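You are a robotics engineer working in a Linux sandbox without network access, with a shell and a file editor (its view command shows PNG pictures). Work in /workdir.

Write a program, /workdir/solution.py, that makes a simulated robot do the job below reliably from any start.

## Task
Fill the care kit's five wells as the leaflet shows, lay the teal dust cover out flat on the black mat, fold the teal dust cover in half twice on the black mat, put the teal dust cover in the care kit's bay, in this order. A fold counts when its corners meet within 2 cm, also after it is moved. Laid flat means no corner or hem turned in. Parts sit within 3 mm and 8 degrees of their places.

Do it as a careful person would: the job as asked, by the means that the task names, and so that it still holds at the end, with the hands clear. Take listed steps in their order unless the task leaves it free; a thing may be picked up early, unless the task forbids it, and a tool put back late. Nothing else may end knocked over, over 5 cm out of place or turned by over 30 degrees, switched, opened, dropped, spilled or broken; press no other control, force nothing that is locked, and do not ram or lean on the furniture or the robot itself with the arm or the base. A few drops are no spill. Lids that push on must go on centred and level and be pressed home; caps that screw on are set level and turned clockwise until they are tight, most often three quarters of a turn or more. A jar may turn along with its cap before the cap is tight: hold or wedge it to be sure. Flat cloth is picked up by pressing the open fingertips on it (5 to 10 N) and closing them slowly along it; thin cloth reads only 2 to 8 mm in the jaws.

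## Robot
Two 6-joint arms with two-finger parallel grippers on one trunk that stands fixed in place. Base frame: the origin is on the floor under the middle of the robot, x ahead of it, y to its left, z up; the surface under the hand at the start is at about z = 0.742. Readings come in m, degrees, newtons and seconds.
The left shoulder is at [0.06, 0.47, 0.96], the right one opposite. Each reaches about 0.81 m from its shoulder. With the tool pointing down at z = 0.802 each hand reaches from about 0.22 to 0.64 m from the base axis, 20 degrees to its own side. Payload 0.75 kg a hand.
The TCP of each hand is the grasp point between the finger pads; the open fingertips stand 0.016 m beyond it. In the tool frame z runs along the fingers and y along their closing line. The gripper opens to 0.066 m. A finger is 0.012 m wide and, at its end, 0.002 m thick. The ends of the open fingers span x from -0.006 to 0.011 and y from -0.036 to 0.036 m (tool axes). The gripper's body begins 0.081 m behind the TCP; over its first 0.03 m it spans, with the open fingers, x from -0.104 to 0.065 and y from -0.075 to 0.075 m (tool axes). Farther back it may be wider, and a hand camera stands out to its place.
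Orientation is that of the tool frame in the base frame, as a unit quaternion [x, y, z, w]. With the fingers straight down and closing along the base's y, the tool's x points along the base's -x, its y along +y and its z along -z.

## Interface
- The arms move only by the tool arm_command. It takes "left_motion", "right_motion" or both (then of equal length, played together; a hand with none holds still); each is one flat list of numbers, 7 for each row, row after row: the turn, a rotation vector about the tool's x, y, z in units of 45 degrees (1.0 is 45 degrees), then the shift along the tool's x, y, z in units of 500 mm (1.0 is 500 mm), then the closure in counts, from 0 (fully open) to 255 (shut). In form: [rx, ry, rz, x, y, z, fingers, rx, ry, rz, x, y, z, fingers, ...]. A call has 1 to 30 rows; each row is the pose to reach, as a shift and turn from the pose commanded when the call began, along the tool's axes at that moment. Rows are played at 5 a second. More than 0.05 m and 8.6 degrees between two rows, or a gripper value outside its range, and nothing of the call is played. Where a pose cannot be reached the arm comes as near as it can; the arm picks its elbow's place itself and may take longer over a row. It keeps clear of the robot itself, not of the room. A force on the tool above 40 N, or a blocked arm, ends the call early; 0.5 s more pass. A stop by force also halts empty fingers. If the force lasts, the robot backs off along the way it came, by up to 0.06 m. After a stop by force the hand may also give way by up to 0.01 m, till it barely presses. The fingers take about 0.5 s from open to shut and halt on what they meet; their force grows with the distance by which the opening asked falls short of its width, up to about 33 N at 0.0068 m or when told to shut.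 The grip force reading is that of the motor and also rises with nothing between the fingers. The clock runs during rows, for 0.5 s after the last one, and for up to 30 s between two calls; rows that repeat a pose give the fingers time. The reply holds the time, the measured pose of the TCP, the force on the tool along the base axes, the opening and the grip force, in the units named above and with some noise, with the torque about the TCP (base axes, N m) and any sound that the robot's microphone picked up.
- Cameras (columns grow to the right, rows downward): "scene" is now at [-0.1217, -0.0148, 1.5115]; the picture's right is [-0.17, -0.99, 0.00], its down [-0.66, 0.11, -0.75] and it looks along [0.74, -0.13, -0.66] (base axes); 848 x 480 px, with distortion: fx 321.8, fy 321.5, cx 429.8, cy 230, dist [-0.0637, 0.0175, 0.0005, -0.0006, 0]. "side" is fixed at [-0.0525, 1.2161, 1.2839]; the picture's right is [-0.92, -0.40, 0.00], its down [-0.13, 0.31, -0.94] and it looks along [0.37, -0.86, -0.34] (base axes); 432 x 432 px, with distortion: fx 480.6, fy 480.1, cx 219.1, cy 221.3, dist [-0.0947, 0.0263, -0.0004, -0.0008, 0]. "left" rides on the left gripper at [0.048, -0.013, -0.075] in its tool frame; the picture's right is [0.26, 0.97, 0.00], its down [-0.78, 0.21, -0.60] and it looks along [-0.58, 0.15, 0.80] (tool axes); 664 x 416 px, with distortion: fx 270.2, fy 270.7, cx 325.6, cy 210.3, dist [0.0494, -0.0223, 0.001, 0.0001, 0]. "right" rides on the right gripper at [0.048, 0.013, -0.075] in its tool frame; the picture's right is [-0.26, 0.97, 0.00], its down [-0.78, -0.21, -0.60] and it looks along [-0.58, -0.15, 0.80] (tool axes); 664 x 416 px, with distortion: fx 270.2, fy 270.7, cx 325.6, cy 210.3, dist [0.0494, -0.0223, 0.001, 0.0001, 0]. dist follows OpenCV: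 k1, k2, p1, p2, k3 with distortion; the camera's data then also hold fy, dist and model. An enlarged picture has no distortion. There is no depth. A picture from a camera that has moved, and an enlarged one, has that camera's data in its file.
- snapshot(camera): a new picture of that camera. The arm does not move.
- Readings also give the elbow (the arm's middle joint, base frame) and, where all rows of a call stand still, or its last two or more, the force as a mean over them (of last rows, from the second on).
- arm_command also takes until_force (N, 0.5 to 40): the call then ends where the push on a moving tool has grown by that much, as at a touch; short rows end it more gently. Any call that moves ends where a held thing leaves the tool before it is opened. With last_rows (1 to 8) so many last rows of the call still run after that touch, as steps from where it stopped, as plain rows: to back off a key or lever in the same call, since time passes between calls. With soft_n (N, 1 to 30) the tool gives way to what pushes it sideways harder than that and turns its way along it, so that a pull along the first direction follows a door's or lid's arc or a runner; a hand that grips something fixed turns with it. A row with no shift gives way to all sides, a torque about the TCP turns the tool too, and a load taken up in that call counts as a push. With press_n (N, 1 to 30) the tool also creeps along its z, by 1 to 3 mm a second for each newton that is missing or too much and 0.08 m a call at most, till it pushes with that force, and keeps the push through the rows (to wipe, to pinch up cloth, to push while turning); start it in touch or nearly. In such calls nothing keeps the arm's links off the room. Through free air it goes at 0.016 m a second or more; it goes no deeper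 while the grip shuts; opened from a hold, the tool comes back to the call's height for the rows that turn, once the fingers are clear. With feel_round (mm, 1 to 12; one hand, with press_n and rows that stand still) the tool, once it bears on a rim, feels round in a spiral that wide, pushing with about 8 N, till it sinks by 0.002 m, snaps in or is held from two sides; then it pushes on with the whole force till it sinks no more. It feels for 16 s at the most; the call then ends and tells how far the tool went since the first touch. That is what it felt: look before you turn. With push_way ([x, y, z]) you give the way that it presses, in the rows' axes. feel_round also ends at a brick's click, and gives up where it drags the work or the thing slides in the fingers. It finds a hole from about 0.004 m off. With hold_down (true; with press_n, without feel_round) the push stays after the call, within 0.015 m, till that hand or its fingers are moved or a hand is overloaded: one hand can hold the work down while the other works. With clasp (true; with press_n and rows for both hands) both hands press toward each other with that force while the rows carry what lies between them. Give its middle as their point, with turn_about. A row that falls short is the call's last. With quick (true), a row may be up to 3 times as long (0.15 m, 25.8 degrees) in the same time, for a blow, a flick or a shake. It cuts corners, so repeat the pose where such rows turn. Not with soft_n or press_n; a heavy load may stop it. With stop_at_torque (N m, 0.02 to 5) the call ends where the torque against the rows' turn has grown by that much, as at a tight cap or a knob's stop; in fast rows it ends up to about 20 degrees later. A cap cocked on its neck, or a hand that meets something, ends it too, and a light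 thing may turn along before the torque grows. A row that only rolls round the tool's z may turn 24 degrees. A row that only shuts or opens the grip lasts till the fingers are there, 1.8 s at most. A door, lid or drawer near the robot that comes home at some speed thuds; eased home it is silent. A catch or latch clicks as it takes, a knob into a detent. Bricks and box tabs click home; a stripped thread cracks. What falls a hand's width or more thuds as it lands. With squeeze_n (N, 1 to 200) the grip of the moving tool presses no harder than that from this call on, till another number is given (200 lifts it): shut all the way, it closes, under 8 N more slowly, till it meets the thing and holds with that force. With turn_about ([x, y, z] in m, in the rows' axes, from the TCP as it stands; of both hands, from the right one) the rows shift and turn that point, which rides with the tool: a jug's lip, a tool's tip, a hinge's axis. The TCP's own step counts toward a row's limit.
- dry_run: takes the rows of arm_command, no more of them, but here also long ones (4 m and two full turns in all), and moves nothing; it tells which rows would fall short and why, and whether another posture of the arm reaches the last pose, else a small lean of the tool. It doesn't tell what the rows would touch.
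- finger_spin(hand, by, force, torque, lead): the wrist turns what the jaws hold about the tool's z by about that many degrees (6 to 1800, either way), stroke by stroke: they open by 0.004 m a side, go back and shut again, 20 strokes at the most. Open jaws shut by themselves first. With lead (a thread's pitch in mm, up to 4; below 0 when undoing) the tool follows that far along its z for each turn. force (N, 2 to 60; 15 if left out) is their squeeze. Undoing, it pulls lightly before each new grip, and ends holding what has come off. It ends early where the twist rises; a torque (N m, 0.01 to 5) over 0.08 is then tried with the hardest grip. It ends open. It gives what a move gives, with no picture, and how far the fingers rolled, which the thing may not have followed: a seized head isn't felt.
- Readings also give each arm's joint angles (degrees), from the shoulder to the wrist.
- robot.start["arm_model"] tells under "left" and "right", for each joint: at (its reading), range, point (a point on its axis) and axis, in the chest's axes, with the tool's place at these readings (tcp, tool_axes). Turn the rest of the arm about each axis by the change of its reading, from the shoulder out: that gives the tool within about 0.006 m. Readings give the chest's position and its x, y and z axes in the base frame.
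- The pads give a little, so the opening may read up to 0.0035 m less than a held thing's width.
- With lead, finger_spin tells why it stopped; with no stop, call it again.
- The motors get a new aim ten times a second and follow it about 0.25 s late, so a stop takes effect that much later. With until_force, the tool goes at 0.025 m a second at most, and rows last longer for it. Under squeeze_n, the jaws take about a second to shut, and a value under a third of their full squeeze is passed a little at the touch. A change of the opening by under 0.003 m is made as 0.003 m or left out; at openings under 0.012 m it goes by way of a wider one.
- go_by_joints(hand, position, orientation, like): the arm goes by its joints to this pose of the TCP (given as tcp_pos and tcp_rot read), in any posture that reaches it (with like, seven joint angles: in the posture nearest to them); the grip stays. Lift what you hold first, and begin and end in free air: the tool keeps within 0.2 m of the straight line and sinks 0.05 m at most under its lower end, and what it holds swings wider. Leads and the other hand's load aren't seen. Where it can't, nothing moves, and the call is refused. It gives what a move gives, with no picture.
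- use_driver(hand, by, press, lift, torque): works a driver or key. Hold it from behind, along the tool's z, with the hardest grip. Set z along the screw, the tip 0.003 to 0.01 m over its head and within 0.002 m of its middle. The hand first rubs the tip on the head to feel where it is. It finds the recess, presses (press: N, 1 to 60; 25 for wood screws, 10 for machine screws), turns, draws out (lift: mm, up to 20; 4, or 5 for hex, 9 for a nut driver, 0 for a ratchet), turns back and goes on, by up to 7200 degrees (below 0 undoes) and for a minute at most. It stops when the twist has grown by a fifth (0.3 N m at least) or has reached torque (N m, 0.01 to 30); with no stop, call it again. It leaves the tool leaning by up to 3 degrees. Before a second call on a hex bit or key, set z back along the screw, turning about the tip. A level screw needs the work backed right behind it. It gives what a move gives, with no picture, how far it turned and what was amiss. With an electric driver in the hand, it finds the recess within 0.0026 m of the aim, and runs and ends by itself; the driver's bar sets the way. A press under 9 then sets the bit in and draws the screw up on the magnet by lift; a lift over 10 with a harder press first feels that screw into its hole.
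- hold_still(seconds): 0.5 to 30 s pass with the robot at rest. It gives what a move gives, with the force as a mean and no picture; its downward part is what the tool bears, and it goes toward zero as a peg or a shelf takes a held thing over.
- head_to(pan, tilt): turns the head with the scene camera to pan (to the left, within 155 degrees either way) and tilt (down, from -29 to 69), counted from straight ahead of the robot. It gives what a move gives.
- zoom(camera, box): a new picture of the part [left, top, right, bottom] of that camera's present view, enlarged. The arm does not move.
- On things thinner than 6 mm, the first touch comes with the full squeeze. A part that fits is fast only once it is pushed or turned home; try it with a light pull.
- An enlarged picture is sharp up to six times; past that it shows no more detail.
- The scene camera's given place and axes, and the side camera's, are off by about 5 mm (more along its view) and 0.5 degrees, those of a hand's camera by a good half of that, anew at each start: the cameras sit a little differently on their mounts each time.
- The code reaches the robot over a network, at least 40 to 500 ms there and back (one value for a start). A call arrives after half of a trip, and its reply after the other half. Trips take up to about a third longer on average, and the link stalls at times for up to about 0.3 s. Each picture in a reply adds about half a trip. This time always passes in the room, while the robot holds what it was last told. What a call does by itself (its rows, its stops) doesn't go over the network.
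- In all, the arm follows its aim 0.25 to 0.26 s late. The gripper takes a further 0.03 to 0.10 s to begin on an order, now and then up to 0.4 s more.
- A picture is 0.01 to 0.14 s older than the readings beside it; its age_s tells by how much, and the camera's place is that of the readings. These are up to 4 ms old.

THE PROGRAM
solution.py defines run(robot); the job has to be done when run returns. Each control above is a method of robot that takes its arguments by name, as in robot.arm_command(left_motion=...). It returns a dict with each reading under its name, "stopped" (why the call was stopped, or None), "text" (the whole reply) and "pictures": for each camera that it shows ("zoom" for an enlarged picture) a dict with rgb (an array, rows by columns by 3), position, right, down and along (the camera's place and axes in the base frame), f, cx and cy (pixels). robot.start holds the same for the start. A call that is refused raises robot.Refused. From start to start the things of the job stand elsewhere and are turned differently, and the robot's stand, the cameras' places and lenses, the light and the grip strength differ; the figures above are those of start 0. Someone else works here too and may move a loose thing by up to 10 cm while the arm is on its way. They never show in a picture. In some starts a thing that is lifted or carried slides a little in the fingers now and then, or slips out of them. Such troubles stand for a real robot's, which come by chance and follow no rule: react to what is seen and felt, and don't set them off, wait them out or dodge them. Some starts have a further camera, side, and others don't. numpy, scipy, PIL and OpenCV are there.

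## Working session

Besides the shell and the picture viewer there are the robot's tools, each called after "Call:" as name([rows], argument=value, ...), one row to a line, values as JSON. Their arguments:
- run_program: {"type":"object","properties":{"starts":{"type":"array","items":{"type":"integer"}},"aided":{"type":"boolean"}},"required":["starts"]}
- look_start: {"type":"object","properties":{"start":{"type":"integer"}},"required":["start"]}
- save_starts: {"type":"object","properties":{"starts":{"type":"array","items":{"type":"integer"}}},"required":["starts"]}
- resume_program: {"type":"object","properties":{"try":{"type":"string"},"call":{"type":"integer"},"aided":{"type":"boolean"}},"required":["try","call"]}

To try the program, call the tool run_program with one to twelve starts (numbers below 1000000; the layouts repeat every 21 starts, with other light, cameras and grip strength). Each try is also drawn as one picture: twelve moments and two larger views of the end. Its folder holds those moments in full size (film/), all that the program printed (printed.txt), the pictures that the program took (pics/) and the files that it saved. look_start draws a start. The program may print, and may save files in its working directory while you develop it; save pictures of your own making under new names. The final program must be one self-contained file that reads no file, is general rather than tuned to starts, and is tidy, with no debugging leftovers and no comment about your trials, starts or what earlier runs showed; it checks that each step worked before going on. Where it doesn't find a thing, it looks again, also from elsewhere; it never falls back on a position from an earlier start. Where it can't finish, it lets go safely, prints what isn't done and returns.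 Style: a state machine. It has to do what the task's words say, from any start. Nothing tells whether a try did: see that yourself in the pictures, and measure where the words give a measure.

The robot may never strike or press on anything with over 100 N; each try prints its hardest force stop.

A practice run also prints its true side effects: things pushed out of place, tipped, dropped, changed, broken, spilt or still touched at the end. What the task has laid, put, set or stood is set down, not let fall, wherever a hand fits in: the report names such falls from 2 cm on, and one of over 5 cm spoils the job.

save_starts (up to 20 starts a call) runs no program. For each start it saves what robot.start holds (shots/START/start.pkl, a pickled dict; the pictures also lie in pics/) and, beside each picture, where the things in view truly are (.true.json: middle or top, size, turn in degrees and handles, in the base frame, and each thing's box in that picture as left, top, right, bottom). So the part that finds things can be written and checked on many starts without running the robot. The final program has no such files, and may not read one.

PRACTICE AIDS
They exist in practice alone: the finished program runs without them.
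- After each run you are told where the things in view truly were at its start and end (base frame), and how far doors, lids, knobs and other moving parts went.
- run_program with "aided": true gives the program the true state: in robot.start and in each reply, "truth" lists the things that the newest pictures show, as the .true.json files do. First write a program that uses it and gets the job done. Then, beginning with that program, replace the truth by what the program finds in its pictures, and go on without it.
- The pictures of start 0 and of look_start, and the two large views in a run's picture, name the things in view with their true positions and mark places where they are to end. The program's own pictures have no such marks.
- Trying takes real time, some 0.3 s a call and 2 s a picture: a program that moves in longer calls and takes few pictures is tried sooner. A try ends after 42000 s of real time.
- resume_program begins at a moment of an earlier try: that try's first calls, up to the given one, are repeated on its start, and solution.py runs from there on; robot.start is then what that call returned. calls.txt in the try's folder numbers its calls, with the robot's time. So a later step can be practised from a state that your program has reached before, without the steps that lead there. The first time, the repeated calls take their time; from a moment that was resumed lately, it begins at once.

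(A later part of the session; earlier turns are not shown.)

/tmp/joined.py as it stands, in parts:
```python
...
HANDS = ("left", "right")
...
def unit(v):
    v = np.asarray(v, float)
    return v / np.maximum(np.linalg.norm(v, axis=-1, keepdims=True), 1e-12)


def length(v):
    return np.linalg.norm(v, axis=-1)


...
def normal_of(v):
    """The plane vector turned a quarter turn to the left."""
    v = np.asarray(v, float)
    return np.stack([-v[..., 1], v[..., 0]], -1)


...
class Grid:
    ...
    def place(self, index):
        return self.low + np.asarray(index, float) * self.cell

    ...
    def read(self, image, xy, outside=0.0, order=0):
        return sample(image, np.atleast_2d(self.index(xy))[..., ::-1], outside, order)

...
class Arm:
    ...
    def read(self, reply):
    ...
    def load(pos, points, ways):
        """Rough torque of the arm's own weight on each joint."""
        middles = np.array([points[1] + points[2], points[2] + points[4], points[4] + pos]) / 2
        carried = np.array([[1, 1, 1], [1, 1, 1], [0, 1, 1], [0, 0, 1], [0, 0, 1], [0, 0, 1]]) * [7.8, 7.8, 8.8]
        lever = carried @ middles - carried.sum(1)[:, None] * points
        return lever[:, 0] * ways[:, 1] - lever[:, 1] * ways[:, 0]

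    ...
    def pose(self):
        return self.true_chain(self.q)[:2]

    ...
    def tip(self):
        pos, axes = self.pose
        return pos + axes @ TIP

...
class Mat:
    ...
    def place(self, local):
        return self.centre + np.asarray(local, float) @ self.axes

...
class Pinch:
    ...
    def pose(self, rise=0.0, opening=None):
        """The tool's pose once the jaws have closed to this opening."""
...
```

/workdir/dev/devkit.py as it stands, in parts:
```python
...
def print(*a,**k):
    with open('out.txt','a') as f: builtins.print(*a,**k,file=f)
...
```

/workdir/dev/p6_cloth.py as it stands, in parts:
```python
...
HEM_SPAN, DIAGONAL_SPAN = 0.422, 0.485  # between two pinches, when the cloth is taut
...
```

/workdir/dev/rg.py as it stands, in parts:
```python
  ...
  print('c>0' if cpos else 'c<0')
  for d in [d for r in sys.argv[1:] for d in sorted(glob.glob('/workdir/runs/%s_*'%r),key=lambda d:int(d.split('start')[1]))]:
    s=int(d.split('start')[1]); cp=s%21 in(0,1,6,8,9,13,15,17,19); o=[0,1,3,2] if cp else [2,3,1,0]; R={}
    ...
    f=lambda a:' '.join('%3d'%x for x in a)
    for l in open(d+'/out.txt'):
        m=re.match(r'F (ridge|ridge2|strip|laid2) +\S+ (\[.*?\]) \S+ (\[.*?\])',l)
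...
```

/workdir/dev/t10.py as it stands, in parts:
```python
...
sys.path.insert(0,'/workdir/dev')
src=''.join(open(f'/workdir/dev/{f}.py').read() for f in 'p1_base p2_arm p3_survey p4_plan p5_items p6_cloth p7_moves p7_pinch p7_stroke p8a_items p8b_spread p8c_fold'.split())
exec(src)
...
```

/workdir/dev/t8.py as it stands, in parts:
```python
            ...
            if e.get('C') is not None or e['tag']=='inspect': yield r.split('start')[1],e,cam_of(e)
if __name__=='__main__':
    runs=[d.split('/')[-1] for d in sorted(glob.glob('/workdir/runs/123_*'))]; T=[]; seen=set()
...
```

```bash
cd /workdir/dev; cat > t12.py <<'E'
import sys,glob,re,pickle,io,os
src=''.join(open(f'/workdir/dev/{f}.py').read() for f in 'p1_base p2_arm p3_survey p4_plan p5_items p6_cloth p7_moves p7_pinch p7_stroke p8a_items p8b_spread p8c_fold'.split())
exec(src)
def hook(*a): pass
class U(pickle.Unpickler):
    def persistent_load(s,n): return globals()[n]
def job_at(d,n): return U(io.BytesIO(pickle.load(open(f'{d}/ckpt_{n}.pkl','rb'))['blob'])).load()
if __name__=='__main__':
  R=[]
  for d in [d for r in sys.argv[1:] for d in sorted(glob.glob('/workdir/runs/%s_*'%r))]:
    prev=None; n=None
    for l in open(d+'/out.txt'):
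        m=re.match(r'SEE inspect \d+ open (\S+) top \S+ (\[\[.*?\]\])',l)
        if m:
            cur=float(m[1]),np.array(eval(m[2]))
            if n and prev and cur[0]>.8:
                job=job_at(d,n)
                if job.span==HEM_SPAN:
                    c=min((.12,.07,-.08,-.18),key=lambda v:abs(v-job.mat.centre[1])); C=np.c_[job.mat.place(prev[1][:,:2]-[.48,c]),prev[1][:,2]]
                    ks=[int(np.argmin(length(C[:,:2]-job.rig[h].tip[:2]))) for h in HANDS]; row=[]
                    for h,k,o in zip(HANDS,ks,ks[::-1]):
                        a=job.rig[h]; e=unit(C[o,:2]-C[k,:2]); nn=normal_of(e); nn*=np.sign(nn@(C[k^1,:2]-C[k,:2])); p=a.tip[:2]-C[k,:2]; j=a.pose[1][:2,1]
                        t=min(job.cloth.tips,key=lambda t:length(t.point-a.tip[:2])); r=normal_of(j); r*=np.sign(r@(e+nn))
                        row.append((round(1e3*length(cur[1][k,:2]-cur[1][k^1,:2])),round(1e3*(C[k,2]-.742)),round(t.angle),round(1e3*p@e),round(1e3*p@nn),round(math.degrees(math.atan2(r@nn,r@e))),round(a.opening*1e3,1)))
                    R.append((cur[0],d[14:].replace('start',''),n,prev[0],row))
            prev=cur; n=None
        m=re.match(r'== STATE (\w+) (\d+)',l)
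        if m and m[1]=='lay_out': n=int(m[2])
        elif m and m[1]!='inspect': n=None
  print('open  run  n prev | side z angle along in ridge w')
  for r in sorted(R): print('%.2f %-7s %3d %.2f'%r[:4],*['| %3d z%2d a%3d p%3d %3d r%4d w%4.1f'%x for x in r[4]])
E
python3 t12.py 134 136 137
```

```text
open  run  n prev | side z angle along in ridge w
0.82 134_3   349 0.94 | 195 z21 a100 p 18  13 r  47 w 1.8 | 315 z 1 a 99 p 12  10 r  41 w 2.1
0.82 134_4   345 0.56 | 295 z 1 a 97 p  6  14 r  47 w 1.9 | 188 z 6 a 92 p-28 -25 r   0 w 1.6
0.82 136_14   75 0.53 | 233 z 1 a 74 p  8  19 r  70 w 1.8 | 197 z 1 a127 p 31 -24 r 104 w 2.4
0.82 137_40  401 0.93 | 297 z 8 a101 p 15   9 r  38 w 2.0 | 191 z19 a 97 p 30  51 r 120 w 1.8
0.83 134_10  214 0.48 | 289 z 8 a104 p 14  13 r  38 w 1.7 | 284 z27 a 51 p 13  -1 r  -1 w 1.7
0.83 137_34  589 0.57 | 231 z14 a131 p 40  34 r 131 w 2.5 | 207 z 1 a 75 p 46  10 r 133 w 2.8
0.83 137_36  540 0.90 | 230 z15 a121 p 37  20 r  92 w 2.9 | 305 z 2 a 97 p 13  11 r  38 w 1.3
0.84 136_10   79 0.56 | 315 z 1 a103 p  8  15 r  46 w 1.7 | 248 z 2 a124 p 27 -19 r  90 w 2.4
0.84 137_22  456 0.46 | 277 z 2 a 44 p 22 -10 r -30 w 2.0 | 191 z22 a132 p 35  40 r 126 w 2.6
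0.84 137_25  244 0.50 | 249 z 1 a 93 p 11  10 r  44 w 2.1 | 221 z 6 a 77 p  7 -14 r -23 w 1.5
0.85 137_25  463 0.86 | 245 z 8 a118 p 26   2 r  51 w 2.1 | 254 z 6 a112 p 15   6 r  35 w 1.9
0.85 137_36  507 0.90 | 221 z19 a114 p 12   7 r  35 w 1.8 | 271 z 3 a 98 p 12  12 r  38 w 2.1
0.86 136_10   97 0.84 | 265 z 6 a 99 p 19   4 r  33 w 2.0 | 246 z12 a103 p  6  19 r  33 w 1.7
0.86 137_25  447 0.88 | 237 z10 a111 p 18   8 r  40 w 1.9 | 253 z18 a132 p 37  13 r  85 w 2.1
0.87 134_5   360 0.53 | 253 z 1 a 94 p 13  10 r  52 w 1.8 | 261 z 8 a 78 p -8 -18 r -14 w 2.4
0.87 136_16   64 0.74 | 284 z-1 a 89 p 14  12 r  48 w 1.6 | 252 z16 a 73 p  5  34 r  38 w 3.0
0.87 137_21  248 0.56 | 254 z29 a 63 p  1 -18 r -41 w 1.9 | 269 z 1 a100 p 11  12 r  32 w 1.9
0.87 137_36  473 0.54 | 247 z20 a110 p 20   2 r  31 w 2.1 | 295 z 7 a 67 p 25  -6 r -35 w 2.6
0.87 137_40  448 0.52 | 291 z-1 a 73 p 36   2 r -19 w 2.2 | 268 z 1 a 93 p  6  15 r  39 w 1.8
0.88 137_23  555 0.96 | 259 z 6 a103 p 14  12 r  37 w 1.9 | 270 z 6 a 97 p 14   9 r  36 w 2.4
0.88 137_25  431 0.54 | 243 z 9 a120 p 20  48 r -23 w 2.3 | 251 z27 a 65 p  8 -14 r -12 w 2.1
0.89 134_13  209 0.56 | 258 z14 a 75 p 14  -9 r -19 w 1.8 | 256 z 1 a 96 p 11  10 r  40 w 1.8
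0.89 134_13  227 0.89 | 269 z 3 a102 p 13  10 r  39 w 1.8 | 235 z19 a130 p 28  43 r -40 w 2.9
0.89 136_14   91 0.82 | 237 z 1 a116 p 29   8 r  74 w 2.2 | 312 z 2 a101 p 12  11 r  41 w 1.3
0.89 137_36  428 0.93 | 250 z 7 a101 p 16   6 r  35 w 1.8 | 267 z 5 a101 p 13  10 r  38 w 1.8
0.90 134_11  193 0.27 | 298 z 2 a 57 p 22   9 r  20 w 2.0 | 311 z 1 a100 p 45  -9 r  59 w 2.1
0.90 137_25  478 0.85 | 272 z14 a124 p 30  41 r -32 w 2.3 | 254 z 9 a103 p 11  13 r  31 w 1.3
0.90 137_36  489 0.87 | 253 z 7 a114 p 14   7 r  34 w 2.1 | 267 z 1 a 97 p 13   9 r  41 w 1.6
0.90 137_36  522 0.85 | 256 z 3 a102 p 15   6 r  39 w 1.3 | 265 z 1 a 95 p 12   9 r  42 w 1.3
0.91 137_27  442 0.52 | 282 z-1 a 83 p 26  -7 r -42 w 1.9 | 293 z 1 a 97 p 10  10 r  41 w 1.9
0.91 137_32  274 0.60 | 311 z 1 a101 p 11  12 r  48 w 1.9 | 288 z 1 a103 p  8 -16 r 132 w 2.5
0.91 137_34  410 0.55 | 314 z10 a 88 p 12  -5 r -24 w 1.8 | 272 z 7 a105 p  9  18 r  46 w 2.3
0.91 137_40  538 0.54 | 297 z26 a 67 p  9 -15 r -12 w 1.8 | 278 z 1 a106 p  4  23 r  43 w 1.8
0.92 137_34  627 0.95 | 294 z23 a 66 p  1  22 r  24 w 1.4 | 296 z13 a 87 p 43   8 r  93 w 2.9
0.92 137_40  468 0.87 | 298 z 2 a105 p  9  13 r  38 w 1.2 | 305 z20 a 42 p 23  54 r 133 w 1.6
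0.92 137_40  552 0.91 | 290 z 1 a113 p 10  13 r  38 w 1.6 | 289 z24 a110 p -4  43 r  25 w 0.4
0.92 137_40  571 0.92 | 304 z 2 a100 p 13  10 r  38 w 1.8 | 299 z24 a102 p 33  38 r 103 w 4.0
0.93 134_3   364 0.82 | 250 z 0 a104 p 14  16 r  41 w 3.0 | 298 z 3 a103 p 12  15 r  40 w 0.7
0.93 137_36  408 0.54 | 287 z 7 a 82 p  8  10 r   1 w 2.1 | 289 z 1 a100 p 10  10 r  38 w 1.6
0.93 137_40  381 0.77 | 314 z 3 a100 p 14   9 r  38 w 0.8 | 300 z 1 a101 p 10   7 r  43 w 1.2
0.94 134_3   331 0.56 | 284 z 2 a 94 p 12  13 r  46 w 1.6 | 312 z27 a 64 p  2 -12 r -13 w 1.2
0.94 134_5   215 0.51 | 315 z 1 a 97 p 16   8 r  45 w 2.1 | 305 z23 a 72 p  1  -1 r  14 w 6.6
0.94 137_22  472 0.84 | 302 z 1 a 97 p 13  11 r  42 w 1.1 | 295 z 1 a103 p  9  14 r  41 w 2.4
0.94 137_40  489 0.92 | 315 z19 a 84 p  4  11 r  40 w 1.8 | 268 z 6 a 95 p 43  13 r  98 w 2.2
0.95 134_0   378 0.53 | 311 z 7 a106 p 17  -4 r -30 w 1.9 | 305 z 2 a101 p  9  12 r  47 w 1.9
0.95 136_3    44 0.57 | 268 z 3 a 97 p 14  10 r  43 w 3.2 | 300 z17 a 82 p -2 -16 r  -3 w 1.8
0.95 137_22  304 0.54 | 302 z 1 a104 p 12  13 r  51 w 1.3 | 300 z 9 a 90 p 10  -9 r -28 w 2.0
0.95 137_23  415 0.55 | 302 z 4 a 95 p 15 -14 r -41 w 1.9 | 307 z 1 a101 p  9  11 r  47 w 2.2
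0.95 137_27  241 0.55 | 318 z 7 a 88 p 12  -8 r -32 w 1.3 | 308 z 1 a 98 p 12   9 r  38 w 2.6
0.95 137_27  492 0.98 | 265 z 8 a109 p 14   9 r  34 w 2.2 | 295 z 1 a 96 p 11   9 r  44 w 1.0
0.95 137_34  608 0.83 | 281 z 1 a 92 p 13  12 r  41 w 2.2 | 305 z 1 a101 p 11  10 r  42 w 2.3
0.95 137_36  276 0.57 | 313 z 5 a101 p  9 -17 r -43 w 1.8 | 302 z 1 a 98 p  8  15 r  33 w 1.3
0.96 134_10  233 0.83 | 303 z 1 a 97 p 15   9 r  37 w 1.4 | 287 z 1 a103 p 15   6 r  27 w 2.0
0.96 134_10  249 0.96 | 308 z 1 a 95 p 14  11 r  42 w 2.0 | 307 z11 a117 p 20  -2 r  36 w 2.0
0.96 134_13  245 0.89 | 305 z 2 a100 p  9  13 r  43 w 0.5 | 291 z 4 a 97 p  9  10 r  39 w 1.6
0.96 134_4   360 0.82 | 310 z 6 a 93 p 28  -1 r  39 w 1.6 | 289 z 1 a108 p  9  12 r  42 w 1.6
0.96 134_6   276 0.57 | 287 z 1 a100 p 12  12 r  42 w 2.0 | 312 z22 a 99 p 15 -19 r  42 w 1.4
0.96 134_8   401 0.54 | 283 z 6 a100 p 14 -12 r -36 w 1.5 | 301 z 4 a 95 p 13  10 r  40 w 1.5
0.96 136_12   48 0.70 | 294 z-1 a103 p 16  10 r  42 w 1.2 | 308 z 1 a 93 p 11  11 r  49 w 1.9
0.96 136_18   50 0.82 | 305 z-1 a 93 p 14  10 r  46 w 1.0 | 272 z 3 a102 p 11  12 r  47 w 1.8
0.96 136_5    98 0.57 | 290 z 1 a 96 p 12  12 r  46 w 2.1 | 300 z14 a 77 p  8 -16 r -28 w10.1
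0.96 136_6    46 0.58 | 301 z 1 a 96 p 12  11 r  42 w 2.3 | 316 z 6 a 84 p 27  -3 r -33 w 1.8
0.96 136_6    62 0.96 | 301 z 1 a103 p 13   9 r  40 w 1.0 | 270 z 5 a101 p 14   5 r  35 w 1.9
0.96 137_21  552 0.60 | 294 z 8 a 72 p 19  -8 r -28 w 1.9 | 311 z 1 a 96 p  5  17 r  41 w 1.5
0.96 137_23  539 0.53 | 287 z10 a 61 p 25  -9 r -24 w 2.2 | 293 z 1 a102 p 14   8 r  37 w 1.1
0.96 137_34  673 0.57 | 273 z 4 a 89 p 10 -21 r 130 w 2.5 | 288 z13 a102 p 12  37 r  19 w 2.5
0.96 137_36  297 0.95 | 316 z 4 a103 p 13  11 r  39 w 0.5 | 293 z 1 a 94 p 12   9 r  40 w 0.8
0.96 137_38  443 0.56 | 314 z 5 a102 p 30  11 r -38 w 2.0 | 302 z 9 a 93 p  8  21 r  41 w 2.1
0.96 137_41  541 0.53 | 272 z 7 a104 p 15  14 r  40 w 1.9 | 308 z20 a 70 p  8 -13 r -19 w 8.7
0.97 134_0   226 0.52 | 306 z-1 a 98 p 21   5 r  38 w 1.5 | 295 z 2 a102 p 11   9 r  34 w 1.3
0.97 134_11  211 0.90 | 313 z 1 a 98 p 13  10 r  39 w 1.8 | 307 z 1 a100 p 13  10 r  38 w 1.5
0.97 134_15  283 0.72 | 310 z 1 a103 p 17   8 r  42 w 1.8 | 286 z-1 a130 p 12  43 r   4 w 2.3
0.97 134_2   206 0.57 | 309 z 1 a 98 p 11  10 r  44 w 3.0 | 315 z12 a 90 p  8  -2 r -19 w 1.5
0.97 134_2   224 0.97 | 302 z 8 a105 p 17  11 r  33 w 2.5 | 313 z-1 a100 p 13  10 r  44 w 2.2
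0.97 134_4   208 0.58 | 300 z-1 a 96 p 21  -4 r -31 w 1.9 | 300 z 3 a102 p 10  12 r  42 w 1.6
0.97 134_5   375 0.87 | 299 z 9 a106 p 18   9 r  35 w 2.4 | 297 z 1 a104 p  7  13 r  44 w 1.8
0.97 134_8   227 0.56 | 292 z 1 a101 p 14  10 r  44 w 1.5 | 307 z13 a 95 p 12  -1 r -26 w 1.5
0.97 136_12   69 0.96 | 316 z 1 a 98 p 15  10 r  41 w 1.2 | 301 z 6 a107 p 12  10 r  31 w 1.5
0.97 137_21  400 0.53 | 308 z10 a 77 p 19 -10 r -28 w 1.9 | 313 z 7 a113 p  7  17 r  46 w 1.9
0.97 137_25  495 0.90 | 292 z 4 a 89 p 15   8 r  39 w 1.7 | 304 z 1 a 96 p 12  10 r  45 w 0.8
0.97 137_34  426 0.91 | 316 z 1 a100 p 14  11 r  39 w 1.1 | 308 z 1 a 98 p 11  10 r  40 w 1.2
0.98 134_1   206 0.57 | 317 z 1 a 95 p 11  11 r  46 w 2.4 | 301 z 7 a107 p 12 -16 r -37 w 1.7
0.98 134_10  268 0.96 | 300 z 1 a 91 p 16   5 r  42 w 1.7 | 305 z 1 a101 p 12   8 r  39 w 1.4
0.98 134_11  359 0.52 | 304 z15 a 68 p 16 -10 r -15 w 1.8 | 312 z 2 a 97 p 10  13 r  46 w 2.0
0.98 134_3   202 0.72 | 307 z-1 a101 p 15   9 r  40 w 1.2 | 305 z 4 a101 p 10  12 r  40 w 1.8
0.98 136_14  107 0.89 | 315 z 3 a 97 p 14   9 r  33 w 1.8 | 307 z 1 a 98 p 10  10 r  43 w 1.1
0.98 136_16   83 0.87 | 314 z 1 a 95 p 12  12 r  38 w 1.1 | 303 z 2 a107 p 13   7 r  35 w 1.6
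0.98 136_7   106 0.71 | 316 z 1 a 97 p 16   9 r  43 w 1.0 | 294 z12 a112 p  1   8 r  31 w 1.3
0.98 137_22  548 0.74 | 301 z 1 a 92 p 14  12 r  43 w 2.6 | 311 z16 a113 p  0  28 r  34 w 1.3
0.98 137_23  263 0.57 | 314 z16 a 59 p 27  -5 r -26 w 1.6 | 311 z 1 a103 p  9  12 r  43 w 1.9
0.98 137_23  490 0.57 | 312 z14 a107 p 10 -16 r -27 w 1.6 | 307 z 6 a114 p 14   9 r  43 w 1.9
0.98 137_23  570 0.88 | 300 z 4 a109 p 17   8 r  40 w 1.9 | 295 z 1 a102 p  9  14 r  42 w 1.6
0.98 137_27  475 0.92 | 308 z14 a 81 p 21   8 r  36 w 1.9 | 315 z 3 a 98 p 11  10 r  44 w 1.9
0.98 137_32  492 0.38 | 306 z 9 a110 p  2  30 r  36 w 1.9 | 299 z 4 a105 p-11 -28 r -35 w 1.7
0.98 137_38  271 0.57 | 299 z 1 a 96 p 13  10 r  43 w 1.3 | 316 z18 a 92 p 11  -6 r -40 w 1.1
0.98 137_38  565 0.54 | 306 z 4 a105 p 14  11 r  46 w 1.1 | 306 z 8 a 65 p  4 -26 r -42 w 1.8
0.99 134_13  265 0.96 | 312 z17 a 68 p  7   6 r  35 w 1.8 | 301 z15 a 72 p 43   9 r 100 w 1.8
0.99 134_5   231 0.94 | 312 z 2 a 98 p 14  10 r  40 w 1.0 | 313 z10 a119 p 29  36 r -34 w 1.8
0.99 136_2    47 0.57 | 311 z 1 a 96 p 13  10 r  44 w 2.0 | 308 z16 a 90 p  4  -5 r -27 w 1.5
0.99 136_2    78 0.99 | 316 z17 a116 p  3  34 r  36 w 2.0 | 308 z 2 a100 p 11  11 r  43 w 2.5
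0.99 137_21  267 0.87 | 312 z 1 a 99 p 15   9 r  41 w 1.1 | 306 z 1 a 96 p 12  11 r  45 w 1.1
0.99 137_23  436 0.95 | 306 z 1 a101 p 15   7 r  40 w 2.2 | 315 z 5 a 98 p 10  11 r  38 w 1.9
0.99 137_25  262 0.84 | 304 z 5 a100 p 15  12 r  38 w 1.3 | 307 z 6 a103 p 10  11 r  35 w 1.5
0.99 137_32  289 0.91 | 313 z 1 a101 p 17   6 r  40 w 2.7 | 312 z 6 a107 p  4  25 r  35 w 1.9
0.99 137_34  253 0.58 | 313 z 1 a 96 p 14  11 r  44 w 1.7 | 312 z13 a 87 p 15   2 r -33 w 1.4
1.00 137_27  258 0.95 | 312 z 1 a 98 p 13   9 r  43 w 1.9 | 310 z 9 a106 p 14   7 r  35 w 1.6
```

```bash
cd /workdir/dev && wc -l p*.py && cat p8b_spread.py
```

```text
   168 p1_base.py
   340 p2_arm.py
   181 p3_survey.py
   139 p4_plan.py
   238 p5_items.py
   211 p6_cloth.py
   119 p7_moves.py
   241 p7_pinch.py
    75 p7_stroke.py
   374 p8a_items.py
   183 p8b_spread.py
   382 p8c_fold.py
    12 pk.py
  2663 total
    # ------------------------------------------------------------ spreading the cloth

    def see_cloth(self, tag):
        for grow in ((0.04, 0.08), (0.2, 0.45)):
            camera = self.rig.enlarge(at(self.mat.place((MAT_HALF + grow) * [[-1, -1], [1, -1], [1, 1], [-1, 1]]), MAT_Z))
            self.cloth = find_cloth(camera)
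            hook("see", self, camera, tag)
            if self.cloth is not None and (self.holder or not self.cloth.cut_off):
                break
        if self.cloth is None:
            raise Trouble("the dust cover is not in sight")
        return self.cloth

    def bluntness(self, cloth, slack):
        """By how much the bluntest corner falls short; endless unless the whole rectangle shows and lies on the mat."""
        if cloth.area < 0.975 * CLOTH.prod():
            return math.inf
        corners, tips = cloth.hem_corners(), cloth.corners()
        sides = length(corners - np.roll(corners, -1, 0)) - np.tile(CLOTH, 2)
        blunt = ((corners - tips) * unit(corners - cloth.centre)).sum(1)
        hook("note", "flat?", round(cloth.area / CLOTH.prod(), 3), sides.round(3), blunt.round(3), self.mat.local(tips).round(3).tolist())
        whole = (sides > -SHORTFALLS - slack).all() and (abs(self.mat.local(tips)) < MAT_HALF + slack).all()
        return blunt.max() if whole else math.inf

    def inspect(self):
        """Decides from the cloth's silhouette whether it is to be spread, smoothed or folded."""
        self.holder = None
        self.park()
        cloth = self.see_cloth("inspect")
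        blunt = self.bluntness(cloth, 0.003 * bool(self.ironed))
        self.flat = blunt < (-math.inf, 0.012, 0.016)[self.ironed]
        if self.flat:
            return "fold_once"
        if blunt < 0.022 and self.ironed < 2:
            return "smooth"
        self.ironed = 0
        self.spreadings += 1
        if self.spreadings > MOST_SPREADINGS:
            return "report"
        hems = cloth.long_hems()
        hook("note", "hems", [round(hem[0], 2) for hem in hems])
        for doubt, *tips in hems:
            pinches = doubt < min(1.5, hems[0][0] + 0.12) and self.lays < 5 and self.plan_pair(cloth, tips)
            if pinches:
                self.lays += 1
                if not self.take(pinches):
                    return "inspect"
                self.span = HEM_SPAN
                return "lay_out"
        self.lays = 0
        return "pick_up"

    def plan_pair(self, cloth, tips):
        """Pinches for the left and the right hand at these two tips, or None."""
        pinches = {}
        for name, tip, other in zip(HANDS, tips, tips[::-1]):
            pinches[name] = plan_tip_pinch(self.rig[name], cloth, tip, self.blocks, other.point)
        if None in pinches.values():
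            return None
        gap = between_hands(*(plan.pose() for plan in pinches.values()))
        return pinches if gap > 0.02 else None

    def take(self, pinches, tries=1):
        """Pinches the cloth; unless every hand gets hold of it, they all put it down again."""
        if len(pinch(self.rig, pinches, self.blocks, tries)) == len(pinches):
            self.missed = []
            return True
        hook("note", "a pinch missed the dust cover")
        self.missed += [plan.point for plan in pinches.values()]
        self.put_down(pinches)
        return False

    def put_down(self, names):
        rig = self.rig
        held = [name for name in names if holds(rig[name])]
        if held:
            rig.move({name: [leaned(rig[name], at(rig[name].tip, MAT_Z + 0.012), rig[name].pose[1], 0.585)] for name in held}, 0.1)
        let_go(rig, dict.fromkeys(names, np.zeros(2)))

    def pick_up(self):
        """Takes the tip that looks most like a corner."""
        cloth, options = self.cloth, []
        for tip, name in itertools.product(cloth.tips, HANDS):
            plan = plan_tip_pinch(self.rig[name], cloth, tip, self.blocks)
            if plan:
                missed = sum(length(point - plan.point) < 0.03 for point in self.missed)
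                options.append((max(tip.angle, 100) / 20 + 10 * tip.clutter + 0.3 * plan.cost + missed, name, plan))
        if not options:
            raise Trouble("no hand can pinch the dust cover where it lies")
        _, name, plan = min(options, key=lambda option: option[0])
        if not self.take({name: plan}):
            return "inspect"
        self.holder = name
        return "trail"

    def trail(self):
        """Lets the cloth hang from one hand and trails it over the mat: what hung lowest is a corner."""
        rig, name = self.rig, self.holder
        arm, side, middle = rig[name], SIDE[name], self.mat.centre
        spot, direction = np.array([middle[0] - 0.1, np.clip(-0.11 * side, middle[1] - 0.17, middle[1] + 0.25)]), way(72 * side)
        azimuth, tip = azimuth_of(arm.pose[1]), arm.tip
        place = arm.shoulder[:2] + way(arm.bearing(tip)) * np.clip(length(tip[:2] - arm.shoulder[:2]), 0.36, 0.66)
        carry(rig, {name: [upright(arm, at((tip[:2] + place) / 2, max(tip[2], 0.88)), azimuth), upright(arm, at(place, 1.03), azimuth),
                           upright(arm, at((place + spot) / 2, 1.16), azimuth), upright(arm, at(spot, 1.27), arm.bearing(spot))]}, 0.18)
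        rig.wait(1.0)
        carry(rig, {name: [upright(arm, at(spot + direction * out, z), arm.bearing(spot))
                           for out, z in ((0.1, 1.2), (0.22, 1.09), (0.33, 0.99), (0.44, 0.95))]})
        self.direction = direction
        return "take_tail"

    def tail_of(self, cloth):
        tip = min(cloth.tips, key=lambda tip: tip.point @ self.direction)
        outermost = cloth.points[np.argmin(cloth.points @ self.direction)]
        return tip if (tip.point - outermost) @ self.direction < 0.015 else cloth.tip_at(outermost)

    def take_tail(self):
        """The other hand takes the end that trailed last; if it cannot, that end is to be picked up afresh."""
        rig, other = self.rig, OTHER[self.holder]
        for _ in range(3):
            cloth = self.see_cloth("tail")
            tail = self.tail_of(cloth)
            hook("note", "tail", tail, "reach", length(at(tail.point, MAT_Z) - rig[self.holder].tip))
            plan = plan_tip_pinch(rig[other], cloth, tail, self.blocks, rig[self.holder].tip)
            if plan is None or between_hands(plan.pose(), rig[self.holder].pose) < 0.03:
                break
            if pinch(rig, {other: plan}, self.blocks):
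                self.span = DIAGONAL_SPAN
                return "lay_out"
            let_go(rig, {other: -self.direction})
            self.park([other])
        self.heap(tail.point + 0.28 * self.direction)
        return "inspect"

    def heap(self, place):
        """Sets what the holding hand has down on the mat."""
        name, self.holder = self.holder, None
        arm = self.rig[name]
        place = self.mat.place(np.clip(self.mat.local(place), [0.1, 0.17] - MAT_HALF, MAT_HALF - [0.1, 0.13]))
        carry(self.rig, {name: [upright(arm, at(place, MAT_Z + 0.04), azimuth_of(arm.pose[1]))]}, 0.16)
        let_go(self.rig, {name: np.zeros(2)}, 0.04)

    def carry_pair(self, steps, speed=0.13):
        """Both hands, pointing toward each other, through steps of (x, y, z, distance between them, dip)."""
        carry(self.rig, {name: [pointing_in(self.rig[name], [x, y + SIDE[name] * apart / 2, z], dip, -90)
                                for x, y, z, apart, dip in steps] for name in HANDS}, speed)

    def lay_out(self):
        """Draws the cloth taut between the hands, lets it down before the table, and trails it over the edge onto the mat.

        Held by a long hem, it lands flat; held by opposite corners, it lands with a long hem on top.
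        """
        rig, (x, y) = self.rig, self.mat.centre + [np.interp(self.mat.centre[1], [-0.18, -0.1], [-0.012, 0]), self.span / 2 - 0.206]
        left, right = (rig[name].tip for name in HANDS)
        middle, apart = (left + right) / 2, min(length(left - right), self.span - 0.01)
        self.carry_pair([(middle[0] / 2 + 0.19, (middle[1] + y) / 2, 0.99, apart, 75), (x - 0.13, y, 1.1, apart, 65),
                         (x - 0.21, y, 1.1, apart, 62)])
        while apart < self.span:
            apart = min(apart + 0.02, self.span)
            self.carry_pair([(x - 0.21, y, 1.1, apart, 62)], 0.05)
            reached = length(rig["left"].tip - rig["right"].tip)
            hook("note", "stretch", round(apart, 3), round(reached, 4), rig["left"].force, rig["right"].force)
            if reached < apart - (0.006 if self.span == HEM_SPAN else 0.004):
                apart = reached - 0.005
                break
        self.carry_pair([(x - 0.275, y, 1.08, apart, 62), (x - 0.275, y, 1.01, apart, 62)])
        hook("hung", self)
        short = 0.0 if self.span == HEM_SPAN else 0.04
        self.carry_pair([(x + ahead - short * share, y, z, apart, dip) for ahead, z, dip, share in (
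            (-0.18, 0.95, 60, 0.15), (-0.08, 0.865, 60, 0.4), (0.02, 0.8, 60, 0.7), (0.07, 0.77, 58, 0.9),
            (0.097, 0.757, 58, 1), (0.106, 0.752, 58, 1))], 0.11)
        hook("laid", self)
        draw_out(rig, HANDS)
        return "inspect"

    def smooth(self):
        """Strokes out the four corners, which curl where they were pinched."""
        corners = self.cloth.hem_corners()
        self.ironed += 1
        for pair in (corners[1:3], corners[[0, 3]]):
            iron(self.rig, {name: plan_stroke(self.rig, name, corner, unit(np.sign(corner - self.cloth.centre) * [1.2, 1.0]),
                                              0.052, 1, self.blocks) for name, corner in zip(HANDS, pair)}, self.blocks)
        return "inspect"
```

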